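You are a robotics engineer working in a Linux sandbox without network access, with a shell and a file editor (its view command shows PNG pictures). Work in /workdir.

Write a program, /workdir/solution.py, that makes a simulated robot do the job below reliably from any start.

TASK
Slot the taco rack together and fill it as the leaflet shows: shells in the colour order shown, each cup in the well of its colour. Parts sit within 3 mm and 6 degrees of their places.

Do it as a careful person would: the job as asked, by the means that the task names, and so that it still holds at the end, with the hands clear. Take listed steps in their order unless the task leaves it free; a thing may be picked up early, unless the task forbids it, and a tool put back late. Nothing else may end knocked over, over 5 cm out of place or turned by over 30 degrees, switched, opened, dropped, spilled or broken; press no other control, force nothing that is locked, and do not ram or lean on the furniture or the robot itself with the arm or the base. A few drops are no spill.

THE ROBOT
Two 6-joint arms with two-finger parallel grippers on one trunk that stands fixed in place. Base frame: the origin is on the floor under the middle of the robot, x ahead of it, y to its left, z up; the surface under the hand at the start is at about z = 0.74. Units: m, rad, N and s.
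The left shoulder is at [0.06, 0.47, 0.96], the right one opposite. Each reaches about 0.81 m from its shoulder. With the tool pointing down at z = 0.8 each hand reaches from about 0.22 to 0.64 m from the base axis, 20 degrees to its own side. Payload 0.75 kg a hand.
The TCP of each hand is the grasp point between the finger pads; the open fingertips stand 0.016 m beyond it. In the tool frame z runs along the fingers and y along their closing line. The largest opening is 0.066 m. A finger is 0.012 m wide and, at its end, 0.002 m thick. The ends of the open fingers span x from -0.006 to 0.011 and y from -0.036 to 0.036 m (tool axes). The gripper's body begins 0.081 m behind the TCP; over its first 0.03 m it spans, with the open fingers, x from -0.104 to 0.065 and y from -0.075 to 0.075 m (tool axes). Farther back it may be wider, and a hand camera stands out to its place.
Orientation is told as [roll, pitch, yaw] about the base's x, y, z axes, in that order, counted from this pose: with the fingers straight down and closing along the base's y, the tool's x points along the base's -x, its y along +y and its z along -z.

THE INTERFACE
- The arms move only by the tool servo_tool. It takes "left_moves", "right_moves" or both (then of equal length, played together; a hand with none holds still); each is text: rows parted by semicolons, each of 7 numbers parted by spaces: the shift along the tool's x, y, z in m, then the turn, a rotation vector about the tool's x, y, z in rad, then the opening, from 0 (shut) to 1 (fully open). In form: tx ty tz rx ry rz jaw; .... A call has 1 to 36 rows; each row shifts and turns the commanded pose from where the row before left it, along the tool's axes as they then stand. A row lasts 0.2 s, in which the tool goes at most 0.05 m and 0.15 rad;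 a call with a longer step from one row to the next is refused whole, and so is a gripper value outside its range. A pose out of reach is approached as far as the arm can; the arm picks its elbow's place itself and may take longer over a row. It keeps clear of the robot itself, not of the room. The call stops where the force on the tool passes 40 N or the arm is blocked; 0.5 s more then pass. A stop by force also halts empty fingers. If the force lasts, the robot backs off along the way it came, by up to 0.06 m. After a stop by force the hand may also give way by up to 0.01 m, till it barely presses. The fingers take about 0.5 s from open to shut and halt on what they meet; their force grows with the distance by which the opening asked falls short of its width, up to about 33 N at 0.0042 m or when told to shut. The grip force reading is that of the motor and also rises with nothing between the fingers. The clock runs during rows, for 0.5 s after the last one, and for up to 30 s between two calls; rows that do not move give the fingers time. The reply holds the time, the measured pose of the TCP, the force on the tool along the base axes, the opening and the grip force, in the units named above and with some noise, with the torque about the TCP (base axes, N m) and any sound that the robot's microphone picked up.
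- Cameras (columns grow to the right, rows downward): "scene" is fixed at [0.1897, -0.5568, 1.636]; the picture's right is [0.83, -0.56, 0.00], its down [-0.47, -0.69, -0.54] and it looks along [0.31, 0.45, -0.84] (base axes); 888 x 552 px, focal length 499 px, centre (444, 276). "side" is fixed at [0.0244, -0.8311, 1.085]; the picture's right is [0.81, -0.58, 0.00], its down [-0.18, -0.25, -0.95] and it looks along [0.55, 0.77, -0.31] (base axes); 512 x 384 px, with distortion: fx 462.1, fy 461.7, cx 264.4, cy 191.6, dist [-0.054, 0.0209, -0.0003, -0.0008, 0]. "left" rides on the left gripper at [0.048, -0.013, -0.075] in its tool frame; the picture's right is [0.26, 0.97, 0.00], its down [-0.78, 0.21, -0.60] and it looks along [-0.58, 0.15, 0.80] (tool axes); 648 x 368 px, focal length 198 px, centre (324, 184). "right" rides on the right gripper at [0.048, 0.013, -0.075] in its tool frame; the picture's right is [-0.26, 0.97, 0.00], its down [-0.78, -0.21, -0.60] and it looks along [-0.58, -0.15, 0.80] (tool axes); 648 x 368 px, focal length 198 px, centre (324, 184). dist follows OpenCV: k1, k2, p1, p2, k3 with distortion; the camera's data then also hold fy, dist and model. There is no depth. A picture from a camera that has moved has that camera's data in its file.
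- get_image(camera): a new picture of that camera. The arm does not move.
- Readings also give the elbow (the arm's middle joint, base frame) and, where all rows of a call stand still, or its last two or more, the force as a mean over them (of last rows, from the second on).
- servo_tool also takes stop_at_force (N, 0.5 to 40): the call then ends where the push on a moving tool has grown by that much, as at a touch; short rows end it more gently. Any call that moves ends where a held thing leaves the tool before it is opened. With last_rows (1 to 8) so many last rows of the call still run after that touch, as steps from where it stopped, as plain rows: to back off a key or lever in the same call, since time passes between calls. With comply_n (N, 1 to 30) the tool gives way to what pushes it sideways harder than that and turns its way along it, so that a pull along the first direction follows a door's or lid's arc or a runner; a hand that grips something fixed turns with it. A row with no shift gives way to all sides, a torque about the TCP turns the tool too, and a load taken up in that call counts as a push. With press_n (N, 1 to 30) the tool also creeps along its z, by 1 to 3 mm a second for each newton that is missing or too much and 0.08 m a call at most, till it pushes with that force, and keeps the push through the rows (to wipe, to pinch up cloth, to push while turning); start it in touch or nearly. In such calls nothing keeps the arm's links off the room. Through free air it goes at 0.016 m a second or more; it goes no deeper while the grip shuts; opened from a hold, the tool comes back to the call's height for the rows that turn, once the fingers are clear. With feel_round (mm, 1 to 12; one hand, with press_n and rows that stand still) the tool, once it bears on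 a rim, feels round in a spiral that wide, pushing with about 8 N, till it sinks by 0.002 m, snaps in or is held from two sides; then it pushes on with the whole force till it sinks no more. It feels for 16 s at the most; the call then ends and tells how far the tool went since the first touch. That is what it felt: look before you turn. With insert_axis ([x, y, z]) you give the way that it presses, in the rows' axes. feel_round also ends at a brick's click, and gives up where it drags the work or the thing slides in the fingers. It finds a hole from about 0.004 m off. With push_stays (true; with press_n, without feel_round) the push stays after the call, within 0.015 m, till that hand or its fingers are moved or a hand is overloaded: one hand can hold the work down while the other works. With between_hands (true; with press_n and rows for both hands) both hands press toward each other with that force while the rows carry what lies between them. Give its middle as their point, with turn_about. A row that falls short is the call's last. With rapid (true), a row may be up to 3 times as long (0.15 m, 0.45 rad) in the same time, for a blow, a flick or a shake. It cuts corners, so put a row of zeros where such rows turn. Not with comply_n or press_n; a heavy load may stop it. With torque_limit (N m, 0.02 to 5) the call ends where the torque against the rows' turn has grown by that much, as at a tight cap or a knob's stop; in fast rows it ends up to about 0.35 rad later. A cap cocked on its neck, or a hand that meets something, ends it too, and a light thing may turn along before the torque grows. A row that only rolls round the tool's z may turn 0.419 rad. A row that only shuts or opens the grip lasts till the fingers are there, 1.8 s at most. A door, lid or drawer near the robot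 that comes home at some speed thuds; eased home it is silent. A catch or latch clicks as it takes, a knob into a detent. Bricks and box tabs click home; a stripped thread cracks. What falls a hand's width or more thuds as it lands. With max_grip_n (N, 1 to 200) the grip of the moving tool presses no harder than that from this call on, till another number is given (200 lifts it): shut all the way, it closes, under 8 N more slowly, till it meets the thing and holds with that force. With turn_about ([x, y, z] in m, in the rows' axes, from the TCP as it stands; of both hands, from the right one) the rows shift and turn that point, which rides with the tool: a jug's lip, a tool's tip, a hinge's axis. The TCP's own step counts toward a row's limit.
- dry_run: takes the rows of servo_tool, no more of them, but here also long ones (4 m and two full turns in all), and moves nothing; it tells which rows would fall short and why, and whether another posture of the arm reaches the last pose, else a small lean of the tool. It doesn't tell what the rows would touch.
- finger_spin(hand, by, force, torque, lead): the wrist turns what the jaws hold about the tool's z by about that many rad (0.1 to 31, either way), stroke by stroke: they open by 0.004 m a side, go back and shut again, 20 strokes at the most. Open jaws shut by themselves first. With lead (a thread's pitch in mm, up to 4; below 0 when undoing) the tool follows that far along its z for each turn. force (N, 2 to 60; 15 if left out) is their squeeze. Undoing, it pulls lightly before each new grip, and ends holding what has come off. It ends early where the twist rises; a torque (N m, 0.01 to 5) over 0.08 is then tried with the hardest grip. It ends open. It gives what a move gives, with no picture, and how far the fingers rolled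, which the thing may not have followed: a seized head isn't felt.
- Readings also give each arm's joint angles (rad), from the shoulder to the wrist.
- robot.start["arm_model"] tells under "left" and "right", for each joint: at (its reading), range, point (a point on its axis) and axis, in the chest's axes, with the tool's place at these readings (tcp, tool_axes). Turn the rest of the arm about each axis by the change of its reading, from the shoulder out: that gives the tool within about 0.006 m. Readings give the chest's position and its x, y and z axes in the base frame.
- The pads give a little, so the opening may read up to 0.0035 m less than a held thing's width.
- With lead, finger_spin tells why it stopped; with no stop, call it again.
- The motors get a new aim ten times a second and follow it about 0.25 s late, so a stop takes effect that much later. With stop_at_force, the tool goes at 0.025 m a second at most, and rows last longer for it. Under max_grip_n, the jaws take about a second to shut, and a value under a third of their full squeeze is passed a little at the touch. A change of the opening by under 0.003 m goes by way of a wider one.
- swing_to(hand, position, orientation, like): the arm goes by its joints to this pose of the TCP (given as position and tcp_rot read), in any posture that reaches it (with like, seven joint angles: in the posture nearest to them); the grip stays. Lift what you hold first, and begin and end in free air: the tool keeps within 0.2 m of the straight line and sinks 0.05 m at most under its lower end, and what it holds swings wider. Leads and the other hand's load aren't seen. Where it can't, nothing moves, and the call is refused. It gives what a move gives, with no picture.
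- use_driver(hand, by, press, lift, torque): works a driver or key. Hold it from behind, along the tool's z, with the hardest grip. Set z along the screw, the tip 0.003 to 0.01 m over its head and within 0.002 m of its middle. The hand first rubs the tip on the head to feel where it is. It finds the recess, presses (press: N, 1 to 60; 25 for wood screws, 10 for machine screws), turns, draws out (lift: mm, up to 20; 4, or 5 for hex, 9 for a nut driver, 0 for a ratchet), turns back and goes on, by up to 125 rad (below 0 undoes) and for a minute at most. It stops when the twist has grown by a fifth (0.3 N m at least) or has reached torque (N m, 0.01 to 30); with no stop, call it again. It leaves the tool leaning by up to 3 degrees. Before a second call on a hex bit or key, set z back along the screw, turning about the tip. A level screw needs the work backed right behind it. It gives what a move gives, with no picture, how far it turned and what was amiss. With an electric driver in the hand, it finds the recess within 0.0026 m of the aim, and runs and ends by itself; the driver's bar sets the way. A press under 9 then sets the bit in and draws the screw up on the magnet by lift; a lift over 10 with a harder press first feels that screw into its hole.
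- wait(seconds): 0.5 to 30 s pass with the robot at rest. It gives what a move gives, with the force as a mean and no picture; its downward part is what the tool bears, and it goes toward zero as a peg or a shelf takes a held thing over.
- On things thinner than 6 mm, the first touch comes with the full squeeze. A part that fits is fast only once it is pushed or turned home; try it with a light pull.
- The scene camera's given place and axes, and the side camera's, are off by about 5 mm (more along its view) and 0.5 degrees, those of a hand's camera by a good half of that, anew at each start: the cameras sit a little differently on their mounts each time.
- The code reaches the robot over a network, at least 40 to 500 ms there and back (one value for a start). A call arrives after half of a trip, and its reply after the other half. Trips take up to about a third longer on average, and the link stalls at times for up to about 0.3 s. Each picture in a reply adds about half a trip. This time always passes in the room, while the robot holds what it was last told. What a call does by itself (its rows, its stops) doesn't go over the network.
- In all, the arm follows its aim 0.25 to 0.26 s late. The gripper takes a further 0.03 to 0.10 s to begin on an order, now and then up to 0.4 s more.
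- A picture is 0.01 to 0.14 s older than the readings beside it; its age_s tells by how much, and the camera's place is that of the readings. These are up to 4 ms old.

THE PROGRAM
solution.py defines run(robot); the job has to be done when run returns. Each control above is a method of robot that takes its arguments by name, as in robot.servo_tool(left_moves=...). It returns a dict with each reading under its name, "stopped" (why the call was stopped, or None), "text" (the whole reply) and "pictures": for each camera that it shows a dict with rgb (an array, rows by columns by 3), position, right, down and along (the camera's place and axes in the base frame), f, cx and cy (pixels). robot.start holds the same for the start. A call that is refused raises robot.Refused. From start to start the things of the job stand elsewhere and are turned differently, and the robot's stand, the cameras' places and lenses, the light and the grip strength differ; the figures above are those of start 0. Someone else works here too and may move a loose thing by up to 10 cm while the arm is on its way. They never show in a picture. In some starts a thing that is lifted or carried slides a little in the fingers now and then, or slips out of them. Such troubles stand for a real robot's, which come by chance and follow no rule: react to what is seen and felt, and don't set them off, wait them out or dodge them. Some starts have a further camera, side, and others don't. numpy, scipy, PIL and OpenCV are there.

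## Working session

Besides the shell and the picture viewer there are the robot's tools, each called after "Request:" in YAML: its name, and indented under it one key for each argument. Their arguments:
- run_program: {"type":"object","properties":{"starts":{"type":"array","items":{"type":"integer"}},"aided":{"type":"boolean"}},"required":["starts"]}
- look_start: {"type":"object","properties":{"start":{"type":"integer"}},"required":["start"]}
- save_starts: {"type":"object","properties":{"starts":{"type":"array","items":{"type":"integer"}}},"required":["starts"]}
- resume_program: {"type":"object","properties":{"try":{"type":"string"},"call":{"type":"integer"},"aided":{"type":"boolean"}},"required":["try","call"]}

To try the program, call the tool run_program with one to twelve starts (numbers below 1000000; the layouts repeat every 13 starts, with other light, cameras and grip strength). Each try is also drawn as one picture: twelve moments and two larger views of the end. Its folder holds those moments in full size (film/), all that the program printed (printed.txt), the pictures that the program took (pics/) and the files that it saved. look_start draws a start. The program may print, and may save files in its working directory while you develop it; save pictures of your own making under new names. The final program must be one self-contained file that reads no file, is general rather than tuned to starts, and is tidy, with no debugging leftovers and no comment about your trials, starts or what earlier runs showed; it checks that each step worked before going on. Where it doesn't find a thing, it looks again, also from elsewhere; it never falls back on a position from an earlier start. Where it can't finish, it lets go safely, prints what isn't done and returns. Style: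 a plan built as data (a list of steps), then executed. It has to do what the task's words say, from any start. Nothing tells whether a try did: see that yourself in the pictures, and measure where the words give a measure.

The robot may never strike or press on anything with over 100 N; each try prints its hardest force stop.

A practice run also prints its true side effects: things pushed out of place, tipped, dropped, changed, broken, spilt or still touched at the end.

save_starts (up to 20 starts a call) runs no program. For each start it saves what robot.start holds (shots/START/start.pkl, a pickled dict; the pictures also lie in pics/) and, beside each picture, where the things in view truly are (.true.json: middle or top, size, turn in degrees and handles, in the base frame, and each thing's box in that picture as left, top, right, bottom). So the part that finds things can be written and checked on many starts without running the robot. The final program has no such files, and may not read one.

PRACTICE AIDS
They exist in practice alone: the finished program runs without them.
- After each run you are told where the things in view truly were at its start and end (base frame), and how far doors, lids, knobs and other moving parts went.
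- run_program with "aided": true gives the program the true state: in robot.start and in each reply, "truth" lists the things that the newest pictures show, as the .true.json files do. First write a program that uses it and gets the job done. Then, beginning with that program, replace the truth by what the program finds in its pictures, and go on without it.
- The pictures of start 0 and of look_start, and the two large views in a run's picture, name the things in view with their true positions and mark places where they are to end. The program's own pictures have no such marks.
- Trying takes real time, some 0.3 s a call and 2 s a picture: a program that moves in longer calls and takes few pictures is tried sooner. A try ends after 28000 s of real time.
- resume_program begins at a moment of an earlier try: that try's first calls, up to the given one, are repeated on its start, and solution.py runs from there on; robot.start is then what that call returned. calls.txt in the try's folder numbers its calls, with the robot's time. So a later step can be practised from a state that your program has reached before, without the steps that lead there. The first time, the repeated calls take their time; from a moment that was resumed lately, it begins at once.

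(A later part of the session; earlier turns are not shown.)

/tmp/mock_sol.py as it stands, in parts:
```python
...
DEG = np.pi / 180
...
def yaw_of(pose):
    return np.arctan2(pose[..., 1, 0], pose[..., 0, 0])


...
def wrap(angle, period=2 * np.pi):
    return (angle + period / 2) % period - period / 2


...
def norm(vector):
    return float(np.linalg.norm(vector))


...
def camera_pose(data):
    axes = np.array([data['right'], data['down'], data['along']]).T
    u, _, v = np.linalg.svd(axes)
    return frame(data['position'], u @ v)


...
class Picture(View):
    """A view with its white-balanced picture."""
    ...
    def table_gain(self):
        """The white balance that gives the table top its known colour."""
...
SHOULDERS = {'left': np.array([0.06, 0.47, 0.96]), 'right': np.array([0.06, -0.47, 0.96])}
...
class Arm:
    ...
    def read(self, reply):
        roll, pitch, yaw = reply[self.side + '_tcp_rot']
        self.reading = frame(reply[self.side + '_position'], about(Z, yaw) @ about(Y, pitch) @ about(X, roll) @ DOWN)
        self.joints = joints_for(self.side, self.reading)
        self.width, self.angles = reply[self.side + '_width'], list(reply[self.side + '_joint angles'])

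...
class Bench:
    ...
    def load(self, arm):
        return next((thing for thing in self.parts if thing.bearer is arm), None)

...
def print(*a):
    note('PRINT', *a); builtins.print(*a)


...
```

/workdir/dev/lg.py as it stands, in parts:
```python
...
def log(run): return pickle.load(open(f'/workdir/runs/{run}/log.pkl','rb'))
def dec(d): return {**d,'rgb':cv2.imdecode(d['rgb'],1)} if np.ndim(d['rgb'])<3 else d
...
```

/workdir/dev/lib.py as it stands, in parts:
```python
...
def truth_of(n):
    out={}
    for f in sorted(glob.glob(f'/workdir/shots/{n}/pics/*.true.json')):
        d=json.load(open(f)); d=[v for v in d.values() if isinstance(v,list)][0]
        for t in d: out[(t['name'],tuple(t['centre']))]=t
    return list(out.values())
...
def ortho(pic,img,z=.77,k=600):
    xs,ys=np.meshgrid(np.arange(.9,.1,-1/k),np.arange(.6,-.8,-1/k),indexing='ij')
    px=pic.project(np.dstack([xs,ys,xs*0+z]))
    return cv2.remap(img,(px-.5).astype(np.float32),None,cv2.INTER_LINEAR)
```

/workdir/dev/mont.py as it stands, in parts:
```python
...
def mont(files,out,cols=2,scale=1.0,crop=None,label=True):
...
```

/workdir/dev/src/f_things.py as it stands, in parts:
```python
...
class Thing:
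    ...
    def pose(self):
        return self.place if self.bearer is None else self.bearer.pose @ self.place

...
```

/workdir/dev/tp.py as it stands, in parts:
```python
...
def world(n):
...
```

```bash
cd /workdir/dev && cat src/i_job.py hook.py
```

```text
# ---------------------------------------------------------------- the job

SPOTS = grid((0.24, 0.5), (-0.42, 0.43), 0.025)
WIGGLE = np.array([(0, 1.5), (0, -1.5), (1.5, 0), (-1.5, 0), (0, 0)]) * MM
GOOD_ENOUGH = (2.3 * MM, 4.8 * DEG)


class Job(Bench):
    def __init__(self, robot):
        super().__init__(robot)
        self.filled = {}
        self.hauls = 0

    def open_seats(self):
        return [seat for seat in SEATS if seat.name not in self.filled]

    def spare_parts(self):
        return [thing for thing in self.parts if thing not in self.filled.values()]

    # ------------------------------------------------------------ taking and leaving

    def close_in(self, arm, thing, grip, jaws, top):
        """Bring the open fingers to a grip on a thing, looking at it from above and from just over its top."""
        root, tool = thing.root, thing.pose @ grip
        arm.set_jaws(OPEN, wait=False)
        self.travel(arm, within_reach(arm.side, raised(tool @ frame((0.02, 0, -0.04)), 0.06)), [tool])
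        moved = self.sight(arm, arm.look(), root, ROUGHLY)
        if norm(moved[:2]) > 0.02 or abs(moved[5]) * (len(root.kind.twins) < 3) > 10 * DEG:
            raise Trouble(f'the {root.kind.name} has been moved')
        out = way_out(tool) * (top + 0.012 - carry(grip, TIP)[2])
        arm.set_jaws(jaws, wait=False)
        for _ in range(3):
            above = frame(out) @ thing.pose @ grip
            arm.shift(above)
            picture = arm.look()
            moved = self.sight(arm, picture, root, NEARLY)
            if norm(moved[:2]) > 0.02:
                raise Trouble(f'the {root.kind.name} has been moved')
            if thing is not root:
                self.measure(thing, [picture], freedom(thing.pose, thing.pose, [2 * MM, 0.7 * MM, 0.5 * MM, DEG, 0.3 * DEG, 0.3 * DEG]))
            if norm(moved[:2]) < 5 * MM:
                break
        tool = thing.pose @ grip
        arm.settle(frame(out) @ tool, 1.2 * MM)
        arm.shift(tool, 0.008)
        if norm(gap(arm.pose, tool)[:3]) > 5 * MM:
            arm.shift(frame(out) @ tool)
            raise Trouble(f'the fingers met something on the way to the {thing.kind.name}')

    def holds(self, arm, thing):
        return thing.kind.widths[0] < arm.width < thing.kind.widths[1]

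    def pick(self, thing, choice):
        arm, kind = self.arms[choice.side], thing.kind
        self.close_in(arm, thing, choice.tool, kind.jaws, 2 * kind.middle[2])
        arm.set_jaws(0)
        if not self.holds(arm, thing):
            raise Trouble(f'the fingers missed the {kind.name}')
        thing.place, thing.bearer = inverse(kind.grips.held[choice.grip]), arm
        arm.shift(within_reach(arm.side, raised(arm.goal, 0.04)), 0.01)
        self.measure(thing, [arm.look()], self.slack_in_hand(arm, thing))
        return arm

    def slack_in_hand(self, arm, thing):
        pads = frame(carry(arm.pose, TIP), arm.pose[:3, :3])
        return np.c_[freedom(thing.pose, pads, [2 * MM, 0.4 * MM, 2 * MM, 1.2 * DEG, 3 * DEG, 0.8 * DEG]), arm.wobble(thing.pose, 0.4)]

    def best_twin(self, arm, thing, pose):
        """The pose, or its twin, at which the arm best leaves what it holds."""
        poses = pose @ thing.kind.twins
        costs = awkwardness(arm.side, poses @ inverse(thing.place), thing.kind.release, FURNITURE + self.bodies(thing))
        if np.isinf(costs.min()):
            costs = strain(arm.side, poses @ inverse(thing.place), spare=0.5)
        if np.isinf(costs.min()):
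            raise Trouble(f'the {arm.side} arm cannot leave the {thing.kind.name} there')
        return poses[costs.argmin()]

    def let_go(self, arm, thing, bearer):
        arm.relax()
        thing.put(thing.pose, bearer)
        arm.set_jaws(thing.kind.release)
        arm.shift(within_reach(arm.side, frame(way_out(arm.goal) * 0.045) @ arm.goal), 0.008)

    def put_down(self, arm, thing, pose):
        tool = self.best_twin(arm, thing, pose) @ inverse(thing.place)
        self.travel(arm, raised(tool, 0.025), [tool])
        arm.shift(raised(tool, -3 * MM), 0.006)
        self.let_go(arm, thing, None)
        thing.place = level(thing.place)

    def stop_over(self, thing, end, reserved=()):
        """(cost, spot) of the best bare place on the table for a thing on its way to a pose."""
        ring = np.vstack([circle(radius, count=12) for radius in (0.03, 0.06)])
        points = np.array([at_height(ring + spot, TABLE) for spot in SPOTS])
        bare = lookup(self.scene.tone('table'), self.scene.project(points)) > 0.3
        bare |= ~self.scene.shows(points.reshape(-1, 3)).reshape(bare.shape)
        bodies = FURNITURE + self.bodies(thing)
        return best_stopover(thing.kind, thing.pose, end, SPOTS[bare.mean(1) > 0.85], bodies, reserved)

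    def move_aside(self, thing, spot):
        arm = self.pick(thing, best_carry(thing.kind, thing.pose, spot, FURNITURE + self.bodies(thing)))
        self.put_down(arm, thing, spot)

    # ------------------------------------------------------------ sliding the board

    def pull(self, haul):
        arm, (grip, jaws, _) = self.arms[haul.side], haul.pinch
        self.close_in(arm, self.board, grip, jaws, BOARD_TOP + 0.01)
        if norm(gap(self.board.pose, haul.way[0])[:2]) < 0.01:
            arm.set_jaws(0)
            if not 0.009 < arm.width < 0.032:
                raise Trouble('the fingers missed the board')
            if self.in_the_way(self.other(arm), haul.way @ grip, hand_points(jaws)):
                self.park(self.other(arm))
            for leg in np.array_split(haul.way[1:haul.steps + 1], (haul.steps + 4) // 5):
                stops = [arm.goal, *(leg @ grip)]
                arm.follow([pose for a, b in zip(stops, stops[1:]) for pose in steady_line(a, b, 0.009)])
                self.board.place = level(arm.pose @ inverse(grip))
                self.sight(arm, arm.look(), self.board, NEARLY * (1, 1, 0, 0, 0, 4))
                if np.linalg.norm(carry(self.board.pose, BOARD.corners) - carry(leg[-1], BOARD.corners), axis=1).max() > 0.025:
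                    break
            arm.relax()
            arm.set_jaws(jaws)
        arm.shift(within_reach(arm.side, raised(arm.goal, 0.08)))
        arm.set_jaws(OPEN)
        self.sight(arm, arm.look(), self.board, ROUGHLY)

    def bring_board(self):
        """Slide the board to where the arms can fill it, first moving aside what stands in its way."""
        for _ in range(8):
            self.hauls += 1
            haul = plan_haul(self.board, self.open_seats(), self.spare_parts(), [self.holder, self.leaflet], self.hauls)
            if haul is None:
                return
            for thing in haul.in_the_way:
                seat = next(seat for seat in SEATS if seat.kind is thing.kind)
                spot = self.stop_over(thing, haul.way[-1] @ seat.place, [(BOARD, pose) for pose in haul.way])[1]
                if spot is None:
                    raise Trouble(f'there is no room to move the {thing.kind.name} aside')
                self.move_aside(thing, spot)
            self.pull(haul)

    # ------------------------------------------------------------ setting parts in

    def fetch(self, seat):
        """Take a part for a seat, by way of a stop on the table if that is much easier; returns the arm that has it."""
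        end = self.board.pose @ seat.place
        things = [thing for thing in self.spare_parts() if thing.kind is seat.kind]
        things = [thing for thing in things if thing.bearer is self.board] or things
        options = [(best_carry(seat.kind, thing.pose, end, FURNITURE + self.bodies(thing)), thing) for thing in things]
        choice, thing = min(options, key=lambda option: option[0].cost)
        if choice.cost > 2 * PARKING_COST and seat.kind.stands:
            (cost, spot), other = min(((self.stop_over(thing, end), thing) for thing in things), key=lambda option: option[0][0])
            if cost + PARKING_COST < choice.cost:
                thing = other
                self.move_aside(thing, spot)
                choice = best_carry(seat.kind, thing.pose, end, FURNITURE + self.bodies(thing))
        if np.isinf(choice.cost):
            self.bring_board()
            raise Trouble(f'no arm could take a {seat.kind.name} to its place')
        return self.pick(thing, choice)

    def check_load(self, arm, thing, watchers):
        """Measure where the held part is; returns its pose in the board's frame."""
        pictures = self.pictures_of_rack([*watchers, arm])
        if self.measure(thing, pictures, self.slack_in_hand(arm, thing)) < LIKELY and watchers:
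            raise Trouble(f'the {thing.kind.name} does not show in the fingers')
        return inverse(self.board.pose) @ thing.pose

    def tool_for(self, thing, place):
        return self.board.pose @ place @ inverse(thing.place)

    def line_up(self, arm, thing, watchers, place):
        self.check_load(arm, thing, watchers)
        for _ in range(3):
            arm.settle(self.tool_for(thing, place), 0.7 * MM)
            seen = self.check_load(arm, thing, watchers)
            miss = carry(inverse(place) @ seen, thing.kind.sole) - thing.kind.sole
            if abs(miss[:, :2]).max() < 1.3 * MM and np.ptp(miss[:, 2]) < 3 * MM:
                return

    def lower(self, arm, thing, watchers, place):
        """Take a part down through its stages, wiggling it where it catches; tells whether it went all the way."""
        def sunk(stage):
            return carry(inverse(place) @ self.check_load(arm, thing, watchers), thing.kind.sole)[:, 2].max() < stage.gate

        def go(offsets, pace):
            stops = [arm.goal] + [self.tool_for(thing, place @ offset) for offset in offsets]
            arm.follow([pose for a, b in zip(stops, stops[1:]) for pose in steady_line(a, b, pace)])

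        for stage in thing.kind.stages:
            go(stage.way, 3 * MM)
            if not sunk(stage):
                sole = carry(inverse(self.board.pose @ place) @ thing.pose, thing.kind.sole)[:, 2].mean()
                go([frame((x, y, max(sole - 6 * MM, stage.way[-1][2, 3]))) for x, y in WIGGLE] + [stage.way[-1]], 1 * MM)
                if not sunk(stage):
                    return False
        return True

    def set_in(self, arm, thing, seat):
        """Set the held part in its seat, with the other hand's camera watching, and let it go there."""
        kind = thing.kind
        place = inverse(self.board.pose) @ self.best_twin(arm, thing, self.board.pose @ seat.place)
        tools = [self.tool_for(thing, place @ offset) for offset in (raised(kind.hover, 0.015), SAME)]
        self.travel(arm, tools[0], tools)
        sweep = [body for tool in (tools[1], raised(tools[0], 0.03)) for body in hand_bodies(kind.release, tool)]
        watcher = self.other(arm)
        watchers = [watcher] if self.watch(watcher, thing, self.board.pose @ place @ between(SAME, kind.hover, 0.5), sweep) else []
        for _ in range(4):
            self.line_up(arm, thing, watchers, place @ kind.hover)
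            if self.lower(arm, thing, watchers, place):
                distance, angle = misplacement(kind, inverse(self.board.pose) @ thing.pose, place)
                if distance < GOOD_ENOUGH[0] and angle < GOOD_ENOUGH[1]:
                    self.let_go(arm, thing, self.board)
                    return watchers
            arm.shift(raised(arm.goal, kind.hover[2, 3] + 5 * MM), 0.008)
        raise Trouble(f'the {kind.name} would not go in')

    def sits(self, thing, seat, pictures):
        sizes = [1.5 * MM, 1.5 * MM, 1.5 * MM, 2 * DEG, 1.5 * DEG, 1 * DEG]
        support = self.measure(thing, pictures, freedom(thing.pose, thing.pose @ frame(thing.kind.middle), sizes))
        distance, angle = misplacement(thing.kind, thing.place, seat.place)
        return support > LIKELY and distance < GOOD_ENOUGH[0] and angle < GOOD_ENOUGH[1]

    def install(self, seat):
        holding = [arm for arm in self.arms.values() if self.load(arm)]
        if holding and self.load(holding[0]).kind is not seat.kind:
            raise Trouble('a hand is not free')
        arm = holding[0] if holding else self.fetch(seat)
        thing = self.load(arm)
        watchers = self.set_in(arm, thing, seat)
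        if not self.sits(thing, seat, self.pictures_of_rack([*watchers, arm])):
            raise Trouble(f'the {thing.kind.name} does not sit well')
        self.filled[seat.name] = thing

    def withdraw(self):
        for arm in self.arms.values():
            self.park(arm)

    def recover(self):
        """After trouble, get the hands into free air and note what they still hold."""
        for arm in self.arms.values():
            load = self.load(arm)
            if load and not self.holds(arm, load):
                load.put(level(load.pose), None)
                load.lost, load = True, None
            if not load and arm.jaw == 0:
                arm.set_jaws(arm.width + 0.01)
            rise = TABLE + 0.11 - carry(arm.pose, TIP)[2]
            if rise > 0:
                arm.shift(within_reach(arm.side, raised(arm.goal, rise)), 0.012)
            if not arm.on_track:
                arm.regain_track()


Step = namedtuple('Step', 'name action arguments', defaults=[()])
TRIES = 5
PLAN = [
    Step('calibrate on the board', Job.calibrate),
    Step('bring the board within reach', Job.bring_board),
    *(Step(f'set in {seat.name}', Job.install, (seat,)) for seat in SEATS),
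    Step('take the hands away', Job.withdraw),
]


def carry_out(job, step):
    """Do a step, trying again after trouble; tells whether it was done."""
    for attempt in range(TRIES):
        try:
            if attempt:
                job.recover()
            job.survey()
            step.action(job, *step.arguments)
            return True
        except (Trouble, job.robot.Refused) as trouble:
            print(f'{step.name}: {trouble}')
    return False


def run(robot):
    job = Job(robot)
    for index, step in enumerate(PLAN):
        if not carry_out(job, step):
            print('Not done: ' + '; '.join(step.name for step in PLAN[index:]))
            return
    print('The taco rack is built and filled.')


# ---------------------------------------------------------------- development harness
import pickle, time, traceback, builtins
np.set_printoptions(linewidth=220, suppress=True, precision=1)
LOG, NOTES, CALLS, STATE, VIEWS = [], [], [0], {'truth': [], 'clock': 0, 'job': None}, []
STOP_AFTER = None


def note(*a):
    NOTES.append('[%d %.0fs] ' % (CALLS[0], STATE['clock']) + ' '.join(('%.2f' % x) if isinstance(x, float) else str(x) for x in a))


def print(*a):
    note('PRINT', *a); builtins.print(*a)


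class Spy:
    def __init__(s, robot):
        s.robot, s.start, s.Refused = robot, robot.start, robot.Refused
        LOG.append(('start', {}, robot.start))

    def __getattr__(s, name):
        def call(**k):
            r = getattr(s.robot, name)(**k)
            CALLS[0] += 1
            STATE['clock'] = r.get('clock', STATE['clock'])
            if name == 'get_image': STATE['truth'] = r.get('truth') or []
            if r.get('stopped'): note('STOPPED', r['stopped'])
            for l in r['text'].split('\n'):
                if 'sound' in l or 'heard' in l: note('SOUND', l)
            keep = dict(r)
            if r.get('pictures'):
                keep['pictures'] = {c: {**d, 'rgb': cv2.imencode('.png', np.asarray(d['rgb']))[1]} for c, d in r['pictures'].items()}
            LOG.append((name, k, keep))
            return r
        return call


TRUE_NAME = {'board': 'taco board', 'holder': 'slotted holder', 'yellow shell': 'taco shell', 'purple shell': 'taco shell',
             'red cup': 'salsa cup', 'green cup': 'guacamole cup'}


def tpose(t):
    y = t['yaw'] * DEG + (np.pi / 2 if t['name'] in ('cross foot', 'taco shell', 'slotted holder') else 0)
    return flat(*t['centre'], y)


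def versus(thing, pose=None):
    """estimate minus truth, in the thing's axes"""
    pose = thing.pose if pose is None else pose
    c = pose @ frame(thing.kind.middle)
    ts = [t for t in STATE['truth'] if t['name'] == TRUE_NAME.get(thing.kind.name, thing.kind.name)]
    if not ts: return 'T?'
    t = min(ts, key=lambda t: norm(c[:3, 3] - t['centre']))
    d = (c[:3, 3] - t['centre']) @ c[:3, :3]
    return 'T%s y%.0f t%s' % (np.round(d * 1e3).astype(int), wrap(yaw_of(c) - yaw_of(tpose(t)), np.pi) / DEG * (len(thing.kind.twins) < 3), t['tilt'])


def show(step):
    return '%s%s' % (step[:3] * 1e3, step[3:] / DEG)


def spy_on(owner, name, after, before=None):
    inner = getattr(owner, name) if not isinstance(owner, dict) else owner[name]
    def outer(*a, **k):
        token = before(*a, **k) if before else None
        r = inner(*a, **k)
        after(r, token, *a, **k)
        return r
    if isinstance(owner, dict): owner[name] = outer
    else: setattr(owner, name, outer)


def snap(job, picture, thing, tag):
    pictures = picture if isinstance(picture, list) else [picture]
    for p in pictures:
        VIEWS.append(dict(call=p.call, camera=p.camera, pose=p.pose.copy(), gain=p.gain_, tag=tag, thing=job.things.index(thing),
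                          blockers=[([k for k, s in NAMED.items() if s is sh][0], q) for sh, q in p.blockers],
                          things=[(t.kind.name, t.pose.copy()) for t in job.things]))


NAMED = {'f1': FINGERS[1], 'f-1': FINGERS[-1], 'palm': PALM, 'wrist': WRIST, 'link': LINK}
G_ = globals()
nothing = lambda *a, **k: None
def tagpic(r, _, arm):
    r.call, r.camera, r.gain_ = CALLS[0], arm.side, arm.gain
spy_on(Arm, 'look', tagpic)
spy_on(Job, '__init__', lambda r, _, job, robot: STATE.update(job=job))
spy_on(Bench, 'candidates', lambda r, _, job, pic, th, *a: note('  cand', th.kind.name, ' | '.join('%.2f %s %s' % (m, np.round(p[:2, 3] * 100).astype(int), versus(th, p)) for m, p in sorted(r, key=lambda o: -o[0]) if m > .2)))
spy_on(Bench, 'fit_near', lambda r, _, job, arm, pic, th, guess, *a: note('  fit', arm.side[0], th.kind.name, 'merit', float(r[0]), 'sup', r[1].support, r[1].count, show(gap(guess, r[1].pose)), versus(th, r[1].pose)))
spy_on(Bench, 'sight', lambda r, _, job, arm, pic, th, *a, **k: snap(job, pic, th, 'sight'))
spy_on(Bench, 'anchor', lambda r, old, job, arm, pic: r or note('  anchor failed', arm.side))
def after_measure(r, old, job, th, pics, slack):
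    snap(job, pics, th, 'measure')
    near = min((s for s in SEATS if s.kind is th.kind), key=lambda s: norm((job.board.pose @ s.place)[:3, 3] - th.pose[:3, 3]))
    off = min((gap(SAME, inverse(job.board.pose @ near.place @ tw) @ th.pose) for tw in th.kind.twins), key=lambda g: norm(g[3:]))
    note('  meas', th.kind.name, len(pics), 'sup', float(r), 'd', show(gap(SAME, inverse(old) @ th.place)), ('seat ' + show(off)) if norm(off[:3]) < .08 else '', versus(th), 'B', versus(job.board))
spy_on(Bench, 'measure', after_measure, lambda job, th, *a: th.place)
spy_on(Arm, 'settle', lambda r, c, arm, pose, *a: note('  settle', arm.side[0], CALLS[0] - c, show(gap(pose, arm.pose)), 'bias', show(arm.bias)), lambda *a: CALLS[0])
spy_on(Arm, 'set_jaws', lambda r, _, arm, w, **k: w == 0 and note('  shut', arm.width * 1e3, show(gap(arm.goal, arm.pose))))
spy_on(G_, 'find_mount', lambda r, _, side, *a: note('mount', side, float(r[1]), show(gap(drawn_mount(side), r[0]))))
spy_on(G_, 'find_offsets', lambda r, _, s, b: len(s) % 5 or note('offsets', r[0]['left'] * 1e3, r[0]['right'] * 1e3, r[2]))
spy_on(G_, 'plan_haul', lambda r, _, *a: note('haul', r and (round(float(r.cost), 1), r.way[-1][:2, 3] * 100, round(yaw_of(r.way[-1]) / DEG), r.side, r.pinch[1:], int(r.steps), [t.kind.name for t in r.in_the_way])))
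spy_on(Job, 'pick', nothing, lambda job, th, c: note('pick', th.kind.name, c.side, 'cost', float(c.cost), 'grip', int(c.grip), th.pose[:2, 3] * 100))
spy_on(Job, 'put_down', nothing, lambda job, arm, th, p: note('put down', th.kind.name, p[:2, 3] * 100))
spy_on(Job, 'let_go', nothing, lambda job, arm, th, p: note('let go'))
spy_on(Job, 'lower', lambda r, *a: note('lowered', r), lambda *a: note('lower'))
spy_on(Bench, 'watch', lambda r, _, job, arm, th, pose, *a: note('watch', r, 'range', norm((arm.pose @ arm.mount)[:3, 3] - pose[:3, 3]), carry(inverse(pose), (arm.pose @ arm.mount)[:3, 3]) * 100))
def before_step(job, step):
    note('STEP', step.name)
    if STOP_AFTER is not None and PLAN.index(step) > STOP_AFTER: raise SystemExit
spy_on(G_, 'carry_out', nothing, before_step)
real_run = run


def run(robot):
    t = time.time()
    try:
        real_run(Spy(robot))
    except SystemExit:
        pass
    except Exception:
        note(traceback.format_exc())
        builtins.print(traceback.format_exc()[-500:])
    note('wall %.0f cpu %.0f' % (time.time() - t, time.process_time()))
    builtins.print(NOTES[-1])
    if not G_.get('REPLAY'):
        pickle.dump(LOG, open('log.pkl', 'wb'))
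        pickle.dump(VIEWS, open('views.pkl', 'wb'))
        open('notes.txt', 'w').write('\n'.join(NOTES) + '\n')
```

```bash
cd /workdir/dev && cat lg.py lib.py mock.py tp.py; cat /tmp/h.py; ls; ls ../runs | head -40
```

```text
exec(open('/workdir/dev/lib.py').read())
def log(run): return pickle.load(open(f'/workdir/runs/{run}/log.pkl','rb'))
def dec(d): return {**d,'rgb':cv2.imdecode(d['rgb'],1)} if np.ndim(d['rgb'])<3 else d
NAMED = {'f1': FINGERS[1], 'f-1': FINGERS[-1], 'palm': PALM, 'wrist': WRIST, 'link': LINK}
KINDS={k.name:k for k in globals().copy().values() if isinstance(k,Kind)}
def views(run): return pickle.load(open(f'/workdir/runs/{run}/views.pkl','rb'))
def vp(L,v): return Picture(dec(L[v['call']][2]['pictures'][v['camera']]),v['pose'],v['gain'],[(NAMED[k],p) for k,p in v['blockers']])
def vdraw(L,v,k=1.0,crop=None):
    p=vp(L,v); B=[(KINDS[n].shape,q) for n,q in v['things']]
    im=overlay(p,[([(B[v['thing']][0],I4)],B[v['thing']][1],(0,255,0)),([(BOARD,I4)],B[0][1],(255,0,255))],k,crop,B)
    cv2.putText(im,'%d %s %s'%(v['call'],v['camera'],v['tag']),(3,14),0,.5,(0,255,255),1); return im
def raw(L,c):
    (cam,d),=L[c][2]['pictures'].items(); im=dec(d)['rgb'][...,::-1].copy(); cv2.putText(im,'%d %s'%(c,cam),(3,14),0,.5,(0,255,255),1); return im
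import glob,pickle,sys,time,json
sys.path.insert(0,'/workdir/dev')
for _f in sorted(glob.glob('/workdir/dev/src/*.py')): exec(compile(open(_f).read(),_f,'exec'))
from mont import mont
np.set_printoptions(linewidth=220,suppress=True,precision=2)
from scipy.spatial.transform import Rotation as Rot
def rpy(a): return Rot.from_euler('xyz',a).as_matrix()@np.diag([-1.,1,-1])
def overlay(pic,groups,k=2,crop=None,others=()):
    im=(np.clip(pic.rgb[...,::-1],0,1)**0.8*255).astype(np.uint8)
    im=cv2.resize(im,None,fx=k,fy=k,interpolation=cv2.INTER_CUBIC)
    for parts,pose,col in groups:
        m=visible_marks(pic,parts,pose,others)
        if len(m.point)==0: continue
        px,n=cast(pic,m,pose)
        for p,o in zip(px,m.outline): cv2.circle(im,(int((p[0]*k-.5)*16),int((p[1]*k-.5)*16)),12 if o else 8,col if o else (255,255,0),-1,cv2.LINE_AA,4)
    if crop is not None: im=im[int(crop[1]*k):int(crop[3]*k),int(crop[0]*k):int(crop[2]*k)]
    return im
def mount_of(start,h):
    m=start['arm_model'][h]; u,_,v=np.linalg.svd(np.array(m['tool_axes']).T)
    return inverse(frame(start[h+'_position'],u@v))@camera_pose(start['pictures'][h])
def fingers(tool,w): return [(FINGERS[s],tool@frame((0,s*w/2,0))) for s in(1,-1)]
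def tpose(t):
    n=t['name']; y=t['yaw']*DEG+(np.pi/2 if n in('cross foot','taco shell','slotted holder') else 0)
    return flat(t['centre'][0],t['centre'][1],t['foot_top_z'][0],y)
I4=np.eye(4)
def vpic(v): return Picture(v['data'],v['cam'],v['gain'],pair(FINGERS,v['width'],v['tool']))
from scipy.spatial import cKDTree
def shapefit(make,x0,views,psig,iters=(4,3,2,2,1.5,1.5),sig=2.0):
    """views: list of [pic,prior,slack,others,pose]"""
    x=np.array(x0,float); n=len(x)
    for reach in iters:
        sh=make(x); pert=[make(x+0.1*e) for e in np.eye(n)]; H=np.eye(n)/sig**2; g=(np.array(x0)-x)/sig**2; sup=[]
        for v in views:
            pic,prior,sl,others,pose=v
            f=refine(pic,[(sh,I4)],prior,sl,pose,others,(reach,reach)); v[4]=pose=f.pose; sup.append(f.support)
            m=visible_marks(pic,[(sh,I4)],pose,others,1.5)
            if len(m.point)<8: continue
            A,o,w=edge_terms(pic,m,pose,reach); w=w/(1+(o/max(.6,reach/2.5))**2)**2
            J=[]
            for p in pert:
                k=cKDTree(np.c_[p.point,p.out*.002]).query(np.c_[m.point,m.out*.002])[1]; d=p.point[k]-m.point; t=unit(p.along[k]); d-=t*(d*t).sum(1,keepdims=True)
                J.append(((d@pose[:3,:3].T)*A[:,:3]).sum(1)/0.1)
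            J=np.array(J).T; B=A@sl; K=np.linalg.inv((B.T*w)@B+np.eye(sl.shape[1])); C=(J.T*w)@B
            u=np.linalg.lstsq(sl,gap(pose,prior),rcond=None)[0]
            H+=(J.T*w)@J-C@K@C.T; g+=J.T@(w*o)-C@K@(B.T@(w*o)+u)
        x=x+np.linalg.solve(H,g); print(reach,x.round(2),'sup %.2f'%np.mean(sup))
    print('sd',np.sqrt(np.diag(np.linalg.inv(H))))
    return x
def scat(series,title='',size=(420,300),xr=None,yr=None):
    """series: list of (x,y,bgr,radius)"""
    im=np.full((size[1],size[0],3),255,np.uint8)
    xs=np.concatenate([np.ravel(s[0]) for s in series]); ys=np.concatenate([np.ravel(s[1]) for s in series])
    xr=xr or (xs.min(),xs.max()+1e-9); yr=yr or (ys.min(),ys.max()+1e-9)
    P=lambda x,y:(int(40+(x-xr[0])/(xr[1]-xr[0])*(size[0]-50)),int(size[1]-20-(y-yr[0])/(yr[1]-yr[0])*(size[1]-40)))
    for y in np.linspace(*yr,7): cv2.line(im,P(xr[0],y),P(xr[1],y),(215,215,215)); cv2.putText(im,'%.3g'%y,(0,P(0,y)[1]),0,.35,(0,0,0))
    for x in np.linspace(*xr,5): cv2.putText(im,'%.3g'%x,(P(x,0)[0]-12,size[1]-4),0,.35,(0,0,0))
    for x,y,c,r in series:
        for a,b in zip(np.ravel(x),np.ravel(y)): cv2.circle(im,P(a,b),abs(r),c,-1 if r>0 else 1,cv2.LINE_AA)
    cv2.putText(im,title,(45,12),0,.45,(0,0,0)); return im
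def truth_of(n):
    out={}
    for f in sorted(glob.glob(f'/workdir/shots/{n}/pics/*.true.json')):
        d=json.load(open(f)); d=[v for v in d.values() if isinstance(v,list)][0]
        for t in d: out[(t['name'],tuple(t['centre']))]=t
    return list(out.values())
def scene_of(n,cam='scene'):
    d=pickle.load(open(f'/workdir/shots/{n}/start.pkl','rb'))['pictures'][cam]
    return Picture(d,camera_pose(d),Picture(d,camera_pose(d)).table_gain())
def ortho(pic,img,z=.77,k=600):
    xs,ys=np.meshgrid(np.arange(.9,.1,-1/k),np.arange(.6,-.8,-1/k),indexing='ij')
    px=pic.project(np.dstack([xs,ys,xs*0+z]))
    return cv2.remap(img,(px-.5).astype(np.float32),None,cv2.INTER_LINEAR)
"""kinematic stand-in for the robot: catches coding and planning errors only"""
import sys,glob,os
_n='__mock__'
src=''.join(open(f).read() for f in sorted(glob.glob('/workdir/dev/src/*.py')))+open('/workdir/dev/hook.py').read()
open('/tmp/mock_sol.py','w').write(src); exec(compile(src,'/tmp/mock_sol.py','exec'))
REPLAY=True
Ls=pickle.load(open('/workdir/dev/layouts.pkl','rb'))
_t=open('/workdir/dev/tp.py').read(); exec(_t[_t.index('def world'):_t.index('def draw')].replace('level(tpose(t))','level(tpose(t))'))
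COL={'board':(150,95,60),'holder':(200,170,120),'leaflet':(235,232,225),'cross foot':(235,100,30),'notched rail':(30,150,150),'yellow shell':(235,175,40),'purple shell':(80,55,100),'red cup':(205,50,45),'green cup':(90,160,60)}
class Mock:
    class Refused(Exception): pass
    def __init__(s,n):
        s.st=pickle.load(open(f'/workdir/shots/{n}/start.pkl','rb')); b,h,l,p=world(n%13); s.board=b; s.things=[b,h,l]+p
        for t in p: t.put(t.pose,None)
        s.rng=np.random.default_rng(n); s.clock=0; s.np=0; s.worst={}
        s.a={}
        for side in SHOULDERS:
            a=type('A',(),{})(); a.side=side; a.cmd=frame(np.add(s.st[side+'_position'],(0,0,.007)),DOWN); a.w=OPEN; a.off=s.rng.normal(0,.7,6)*OFFSET_SIZES; a.load=None; s.a[side]=a; s.move(a)
        s.start=s.reply(); s.start['pictures']={c:s.st['pictures'][c] for c in('scene','left','right')}
    def move(s,a):
        q=joints_for(a.side,a.cmd); q=np.clip(getattr(a,'q',q),q-lag(q,1),q-lag(q,-1))+s.rng.normal(0,2e-4,6); a.pose=tool_at(a.side,q+a.off); t=a.load
        if t is s.board: t.put(level(a.pose@a.rel),None)
        elif t:
            loc=inverse(s.board.pose)@t.pose; floor=0
            for seat in SEATS:
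                if seat.kind is t.kind and norm(loc[:2,3]-seat.place[:2,3])<.01: floor=seat.place[2,3]
            if t.pose[2,3]<TABLE+floor: a.pose=raised(a.pose,TABLE+floor-t.pose[2,3]); q=joints_for(a.side,a.pose)-a.off
        a.q=q
    def reply(s):
        r={'stopped':None,'text':'','clock':s.clock}
        for side,a in s.a.items():
            T=tool_at(side,a.q); r.update({side+'_position':T[:3,3],side+'_tcp_rot':Rotation.from_matrix(T[:3,:3]@DOWN).as_euler('xyz'),side+'_width':a.w,side+'_joint angles':[0]*7})
        return r
    def servo_tool(s,**k):
        for side,a in s.a.items():
            rows=[np.array(r.split(),float) for r in k.get(side+'_moves','').split(';') if r]; assert len(rows)<=36
            for r in rows:
                assert norm(r[:3])<=.05 and norm(r[3:6])<=.15
                a.cmd=a.cmd@frame(r[:3],turn(r[3:6])); s.clock+=.2; s.move(a)
                if r[6]==0 and not a.load and a.w>0:
                    tip=carry(a.pose,TIP)[None]; t=min(s.things[:1]+s.things[3:],key=lambda t:float(clearance(tip,[t.body])))
                    a.w=0
                    if clearance(tip,[t.body])<.002:
                        a.load=t
                        if t is s.board: a.w=.02; a.rel=inverse(a.pose)@t.pose
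                        else:
                            a.w=np.mean(t.kind.widths) if t.kind.widths[0]>0 else .001; rel=inverse(t.pose)@a.pose
                            tw,g=min(itertools.product(t.kind.twins,range(len(t.kind.grips.cost))),key=lambda o:norm(gap(rel,o[0]@t.kind.grips.tool[o[1]])*(5,5,5,1,1,1)))
                            t.place,t.bearer=inverse(tw@t.kind.grips.held[g])@nudged(SAME,s.rng.normal(0,1,6)*(.001,0,.001,0,.02,0)),a
                elif r[6]>0:
                    if a.load: a.load.put(a.load.pose,None); a.load=None
                    a.w=r[6]*OPEN
                pts=carry(a.pose,PALM_POINTS)
                for t in s.things:
                    c=float(clearance(pts,[t.body]))
                    if c<.004 and t is not a.load: note('MOCK palm hit',side,t.kind.name,c*1e3)
                o=[b for b in s.a.values() if b is not a][0]
                if clearance(carry(a.pose,hand_points(a.w)),s.armbodies(o))<.005: note('MOCK arms hit')
        s.clock+=.8; return s.reply()
    def armbodies(s,a):
        u,f,T=links_at(a.side,a.q+a.off); return [(LINK,u),(LINK,f)]+hand_bodies(a.w,T)
    def swing_to(s,hand,position,orientation,like):
        a=s.a[hand]; a.cmd=frame(position,Rotation.from_euler('xyz',orientation).as_matrix()@DOWN); s.move(a); return s.reply()
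    def get_image(s,camera):
        d=dict(s.st['pictures'][camera]); s.np+=1
        cam=camera_pose(d)@nudged(SAME,np.array([.004,-.005,.008,.008,-.007,.005])) if camera=='scene' else s.a[camera].pose@drawn_mount(camera)
        H,W=d['rgb'].shape[:2]; k=2; v=View(cam,d['f']*k,np.array([d['cx'],d['cy']])*k,np.array([W,H])*k)
        im=np.empty((H*k,W*k,3),np.uint8); im[:]=(204,170,117); Zb=np.full((H*k,W*k),9.,np.float32); inv=inverse(cam)
        def fill(tris,cols):
            loc=carry(inv,tris.reshape(-1,3)).reshape(-1,3,3); px=v.project(tris.reshape(-1,3)).reshape(-1,3,2)
            L=[]
            for l,c in zip(loc,cols):
                if l[:,2].min()>.015: L.append((l,c))
                elif l[:,2].max()>.015: q=clipped(l); L+=[(q[[0,i,i+1]],c) for i in range(1,len(q)-1)]
            for l,c in L:
                p=v.centre+v.f*l[:,:2]/l[:,2:]
                lo=np.maximum(np.floor(p.min(0)),0).astype(int); hi=np.minimum(np.ceil(p.max(0)),v.size).astype(int)
                if (hi<=lo).any(): continue
                x,y=np.meshgrid(np.arange(lo[0],hi[0],dtype=np.float32)+.5,np.arange(lo[1],hi[1],dtype=np.float32)+.5,sparse=True)
                A=(p[1,0]-p[0,0])*(p[2,1]-p[0,1])-(p[2,0]-p[0,0])*(p[1,1]-p[0,1])
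                if abs(A)<1e-6: continue
                b=[((p[i-2,0]-x)*(p[i-1,1]-y)-(p[i-1,0]-x)*(p[i-2,1]-y))/A for i in range(3)]
                z=1/np.maximum(b[0]/l[0,2]+b[1]/l[1,2]+b[2]/l[2,2],1e-3); zb=Zb[lo[1]:hi[1],lo[0]:hi[0]]
                m=(b[0]>=0)&(b[1]>=0)&(b[2]>=0)&(z<zb); zb[m]=z[m]; im[lo[1]:hi[1],lo[0]:hi[0]][m]=c
        def body(sh,pose,col):
            t=carry(pose,sh.triangles.reshape(-1,3)).reshape(-1,3,3); n=np.repeat(sh.normals,sh.fans,0)@pose[:3,:3].T
            sg=np.sign((np.cross(t[:,1]-t[:,0],t[:,2]-t[:,0])*n).sum(1))
            if sh in(FOOT,RAIL):
                t,n=[],[]
                o=sh.outline2
                for q in o: t.append(q)
                t=carry(pose,np.array(t).reshape(-1,3)).reshape(-1,3,3); n=unit(np.cross(t[:,1]-t[:,0],t[:,2]-t[:,0])); n*=-np.sign((n*(t[:,0]-cam[:3,3])).sum(1))[:,None]
            f=(n*(t[:,0]-cam[:3,3])).sum(1)<0
            fill(t[f],np.outer(.72+.28*n[f]@unit(np.array([-.3,.35,1])),col))
        for t in s.things: body(*t.body,COL[t.kind.name])
        for o,c,z in [(oblong(*SLOT_SIZE,(x,0)),(50,30,20),1e-4) for x in SLOTS]+[(circle(RING_RADIUS,c),COL[n+' cup'],1e-4) for n,c in WELLS.items()]:
            P=carry(s.board.pose,at_height(o,BOARD_TOP+z)); fill(np.array([P[[0,i,i+1]] for i in range(1,len(P)-1)]),[c]*99)
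        for a in s.a.values():
            for sh,p in s.armbodies(a):
                if a.side!=camera or sh in FINGERS.values(): body(sh,p,(60,60,60))
        d['rgb']=cv2.resize(im,(W,H),interpolation=cv2.INTER_AREA); s.clock+=.3
        truth=[dict(name=TRUE_NAME.get(t.kind.name,t.kind.name),centre=carry(t.pose,t.kind.middle),tilt=round(lean_of(t.pose)/DEG),yaw=yaw_of(t.pose)/DEG-(90 if t.kind.name in('cross foot','holder') or 'shell' in t.kind.name else 0)) for t in s.things]
        cv2.imwrite(f'/tmp/mock_{camera}.png',d['rgb'][...,::-1])
        return {'stopped':None,'text':'','pictures':{camera:d},'truth':truth}
from scipy.spatial import Delaunay
for sh in(FOOT,RAIL):
    n0=sh.fans[0]; o=np.vstack([sh.triangles[0,:2],sh.triangles[:n0,2]])[:,[0,2]]; T=o[Delaunay(o).simplices]
    T=[t for t in T if cv2.pointPolygonTest(np.float32(o*1e3),tuple(map(float,t.mean(0)*1e3)),False)>0]
    sh.outline2=[np.insert(t,1,y,1) for t in T for y in(-PLATE/2,PLATE/2)]+list(sh.triangles[2*n0:])
find_mount=lambda side,*a:(drawn_mount(side),1.)
if __name__=='__main__':
    for n in map(int,sys.argv[1:]):
        NOTES.clear(); CALLS[0]=0; LOG.clear(); VIEWS.clear(); m=Mock(n); builtins.print('== mock',n); run(m); builtins.print('pictures',m.np)
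        open(f'/tmp/mock_{n}.txt','w').write('\n'.join(NOTES)+'\n')
exec(open('/workdir/dev/lib.py').read())
Ls=pickle.load(open('/workdir/dev/layouts.pkl','rb'))
def world(n):
    T=[]
    for t in Ls[n]:
        if not any(t['name']==u['name'] and norm(np.subtract(t['centre'],u['centre']))<.012 for u in T): T.append(t)
    g=lambda name:[level(tpose(t)) for t in T if t['name']==name]
    board=Thing(BOARD_KIND,g('taco board')[0]); H=g('slotted holder')[0]
    if carry(inverse(H),g('cross foot')[0][:3,3])[1]>0: H=H@HALF_TURNS[1]
    holder=Thing(HOLDER_KIND,H)
    parts=[Thing(k,frame((0,y,.006)),holder) for k,y in HOLDER_STOCK]
    sh=g('taco shell')
    parts+=[Thing(k,p) for k,p in zip([YELLOW_SHELL,PURPLE_SHELL]*2,sh)]+[Thing(RED_CUP,g('salsa cup')[0]),Thing(GREEN_CUP,g('guacamole cup')[0])]
    c=carry(board.pose,BOARD.corners); lf=Thing(LEAFLET_KIND,flat(c[:,0].max()+.02,board.pose[1,3],TABLE,0))
    return board,holder,lf,parts
def draw(things,ways=(),k=420):
    im=np.full((int(.75*k),int(1.15*k),3),255,np.uint8)
    P=lambda p:np.int32(np.c_[(.52-p[:,1])*k,(.87-p[:,0])*k])
    cv2.line(im,*map(tuple,P(np.array([[.17,.5],[.17,-.6]]))),(0,0,0))
    for w,c in ways: cv2.polylines(im,[P(carry(w,at_height(oblong(.34,.146),0)))],True,c,1); cv2.circle(im,tuple(P(carry(w,[[.1285,0,0]]))[0]),3,c,-1)
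    for t,c in things: cv2.polylines(im,[cv2.convexHull(P(carry(t.pose,t.kind.shape.corners)))],True,c,1)
    return im
if __name__=='__main__':
    ims=[]
    for n in map(int,sys.argv[1:]):
        board,holder,lf,parts=world(n); t0=time.time()
        h=plan_haul(board,SEATS,parts,[holder,lf],0)
        if h is None: print(n,'stay',building_effort(board.pose[None],SEATS,parts)); ims.append(draw([(t,(0,0,0)) for t in parts+[board,holder,lf]])); continue
        e=h.way[-1]
        print(n,'cost %.1f effort %.1f'%(h.cost,building_effort(e[None],SEATS,parts)[0]),e[:2,3],round(yaw_of(e)/DEG),h.side,h.pinch[1],h.steps,[t.kind.name for t in h.in_the_way],'%.1fs'%(time.time()-t0))
        ims.append(draw([(t,(0,0,255) if t in h.in_the_way else (0,0,0)) for t in parts+[board,holder,lf]],[(w,(200,200,200)) for w in h.way[::2]]+[(h.way[h.steps],(255,0,0)),(e,(0,150,0))]))
        cv2.putText(ims[-1],str(n),(5,20),0,.6,(0,0,0))
    mont(ims,'/workdir/dev/v/plan.png',4)

class Raw:
    def __init__(s, robot, side): s.robot, s.side, s.t = robot, side, robot.start['clock']
    def send(s, rows, say=True, **k):
        r = s.robot.servo_tool(**{s.side + '_moves': ';'.join(' '.join('%.5f' % v for v in row) for row in rows)}, **k)
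        if say or 'crash' in r['text']: print('%.1f %.1fN%s' % (r[s.side + '_width'] * 1e3, r[s.side + '_finger_force'], ' CRASH' * ('crash' in r['text'])), end='; ')
        s.t = r['clock']; Raw.last = r
        if 'crash' in r['text']: raise StopIteration
        return r
def move(a, b, jaw, n=6):
    step = gap(a, b); rows = []; last = a
    for _ in range(n):
        rows.append([*(step.reshape(2, 3) @ last[:3, :3]).ravel() / n, jaw]); last = nudged(last, step / n)
    return rows
def jaws(*ws): return [[0] * 6 + [w / 66] for w in ws]
def run(robot):
    try: trial(robot)
    except StopIteration: pass
def shell_truth(robot, side, near):
    r = robot.get_image(camera=side)
    ts = [t for t in r['truth'] if 'shell' in t['name']]
    t = min(ts, key=lambda t: norm(np.array(t['centre'][:2]) - Raw.last[side + '_position'][:2]))
    print('[shell', np.round((np.array(t['centre']) - Raw.last[side + '_position']) * 1e3).astype(int), 'z', t['foot_top_z'][0], 'yaw', t['yaw'], 'tilt', t['tilt'], ']')
base.py
build.sh
e1.py
e2.py
e_common.py
fingerpics.pkl
fits.pkl
fits2.pkl
hook.py
kin.py
layouts.pkl
lg.py
lib.py
mock.py
mont.py
mounts.pkl
moves.pkl
rect.py
replay.py
src
t1.py
t10.py
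t11.py
t12.py
t13.py
t14.py
t15.py
t2.py
t3.py
t4.py
t5.py
t6.py
t7.py
t8.py
t9.py
tp.py
v
v7.pkl
002_start7
003_start7
004_start6
005_start19
005_start20
005_start5
005_start7
007_start20
007_start7
008_start7
009_start0
009_start1
009_start10
009_start12
009_start2
009_start3
009_start4
009_start5
009_start6
009_start7
009_start8
009_start9
010_start1
011_start1
012_start1
013_start1
014_start4
015_start4
016_start4
017_start4
018_start1
019_start4
020_start4
021_start4
022_start4
023_start4
```

View /workdir/start0/pics/000_scene.png

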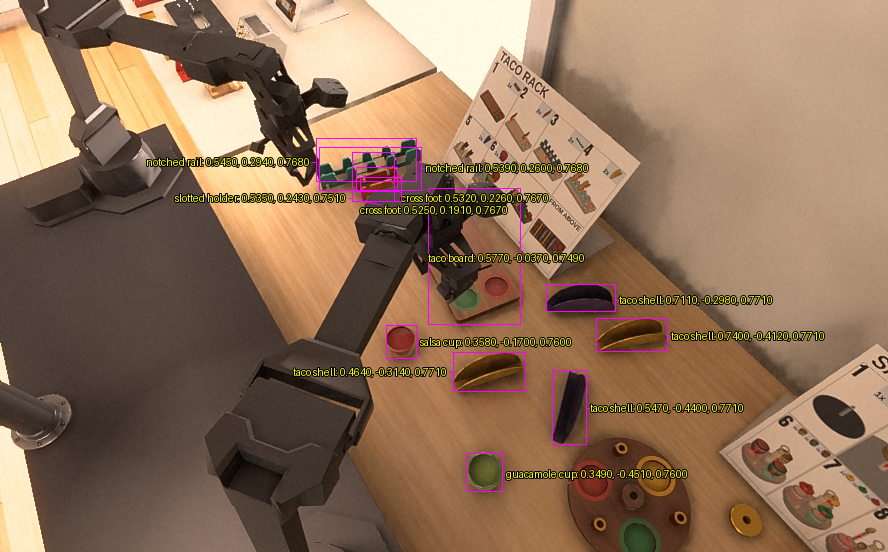

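```bash
cd /workdir/dev && export OMP_NUM_THREADS=1 OPENBLAS_NUM_THREADS=1 && cat > /tmp/a.py <<'E'
exec(open('/workdir/dev/tp.py').read().split("if __name__")[0])
st=pickle.load(open('/workdir/shots/0/start.pkl','rb'))
m=st['arm_model']['right']; print([j['range'] for j in m['joints']] if 'joints' in m else m)
for n in range(13):
    b,h,l,p=world(n); o=[]
    for t in p[4:]:
        side=min(SHOULDERS,key=lambda s:norm(t.pose[:2,3]-SHOULDERS[s][:2])); v=t.pose[:2,3]-SHOULDERS[side][:2]
        if norm(v)>.55: o.append('%s %s D%.0f phi%.0f'%(t.kind.name[-5:],(t.pose[:2,3]*100).astype(int),norm(v)*1e3,wrap(yaw_of(t.pose)-np.arctan2(v[1],v[0]),np.pi)/DEG))
    print(n,'B',(b.pose[:2,3]*100).astype(int),int(yaw_of(b.pose)/DEG),'H',(h.pose[:2,3]*100).astype(int),int(yaw_of(h.pose)/DEG),' | '.join(o))
E
python /tmp/a.py
```

```text
{'at': [0.61401, 0.23806, 0.0, 1.41494, 0.00279, 1.50692, 0.60877], 'range': [[-3.05433, 3.05433], [-1.81514, 1.22173], [0.0, 0.0], [0.03491, 3.10669], [-3.05433, 3.05433], [-1.8326, 2.19911], [-3.05433, 3.05433]], 'point': [[0.06, -0.47, -0.0481], [0.06, -0.47, 0.0], [0.06, -0.47, 0.0], [0.1651, -0.3959, 0.2775], [0.328, -0.2811, 0.2611], [0.4095, -0.2237, 0.2529], [0.4078, -0.2245, 0.1482]], 'axis': [[0.0, 0.0, 1.0], [-0.5761, 0.8174, 0.0], [0.0, 0.0, 0.0], [-0.5761, 0.8174, 0.0], [0.8146, 0.5742, -0.082], [-0.5759, 0.8175, 0.0027], [-0.0164, -0.0082, -0.9998]], 'slides': [False, False, False, False, False, False, False], 'tcp': [0.4063, -0.2253, 0.0532], 'tool_axes': [[-0.9999, -0.0041, 0.0156], [-0.0042, 1.0, -0.0081], [-0.0156, -0.0082, -0.9998]]}
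0 B [57 -3] -100 H [53 24] -11 shell [ 74 -41] D682 phi-29 | shell [ 71 -29] D673 phi-48
1 B [ 62 -10] -90 H [57 18] -5 shell [ 67 -42] D619 phi-7 | d cup [46  2] D602 phi-65
2 B [63 -9] -91 H [58 22] -12 shell [ 70 -46] D640 phi23 | shell [ 63 -34] D587 phi-24 | d cup [47 -9] D561 phi-54 | n cup [46  5] D578 phi22
3 B [59 -4] -99 H [52 23] 25 shell [ 78 -42] D730 phi41 | shell [ 73 -28] D698 phi-8 | d cup [41  0] D586 phi-75
4 B [59 -5] 85 H [46 25] -20 shell [ 64 -37] D592 phi-27 | shell [ 59 -28] D570 phi-15
5 B [54 -8] -77 H [55 20] 1 shell [ 68 -52] D630 phi-89 | shell [ 72 -36] D676 phi-15
6 B [52 -1] -89 H [55 36] 0 shell [ 71 -28] D679 phi78
7 B [43  1] 6 H [42 24] 12 shell [ 62 -44] D568 phi-29 | shell [ 67 -28] D639 phi-19
8 B [58 -8] -98 H [50 22] 31 shell [ 67 -51] D613 phi-76 | shell [ 66 -35] D621 phi-14
9 B [59 -6] -82 H [50 27] -16 shell [ 70 -39] D646 phi17 | shell [ 62 -29] D593 phi-21
10 B [54 -4] -92 H [43 25] 26 shell [ 68 -30] D645 phi-16 | d cup [39  0] D571 phi73
11 B [60  8] -70 H [50 36] -2 shell [ 60 -27] D578 phi34 | shell [ 63 -15] D650 phi-37 | d cup [ 51 -15] D552 phi-46
12 B [60 -7] -86 H [52 22] 32 shell [ 62 -46] D560 phi-18 | shell [ 65 -33] D609 phi-55 | d cup [45 -1] D598 phi19
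```

```bash
cd /workdir/dev && export OMP_NUM_THREADS=1 OPENBLAS_NUM_THREADS=1 && cat > /tmp/a.py <<'E'
exec(open('/workdir/dev/lg.py').read())
print(set(t['name'] for n in range(13) for t in truth_of(n)))
ims=[]
for n in [0,1,2,3,4,5,6,7,8,9,10,12]:
    L=log(f'009_start{n}')
    cs=[i for i,(nm,k,r) in enumerate(L) if nm=='get_image' and k['camera']=='scene']
    d=dec(L[cs[0]][2]['pictures']['scene']); P=camera_pose(d); p=Picture(d,P,Picture(d,P).table_gain())
    im=ortho(p,(np.clip(p.rgb[...,::-1],0,1)**.8*255).astype(np.uint8),.75,380)
    cv2.putText(im,str(n),(3,14),0,.5,(0,0,255),2); ims.append(im)
mont(ims,'/workdir/dev/v/a.png',3)
E
python /tmp/a.py
```

```text
{'salsa pot', 'cross foot', 'guacamole cup', 'crank holder', 'notched rail', 'crank', 'roaster upright', 'mesh drum', 'slotted holder', 'taco board', 'taco shell', 'turntable', 'salsa cup', 'carousel foot'}
```

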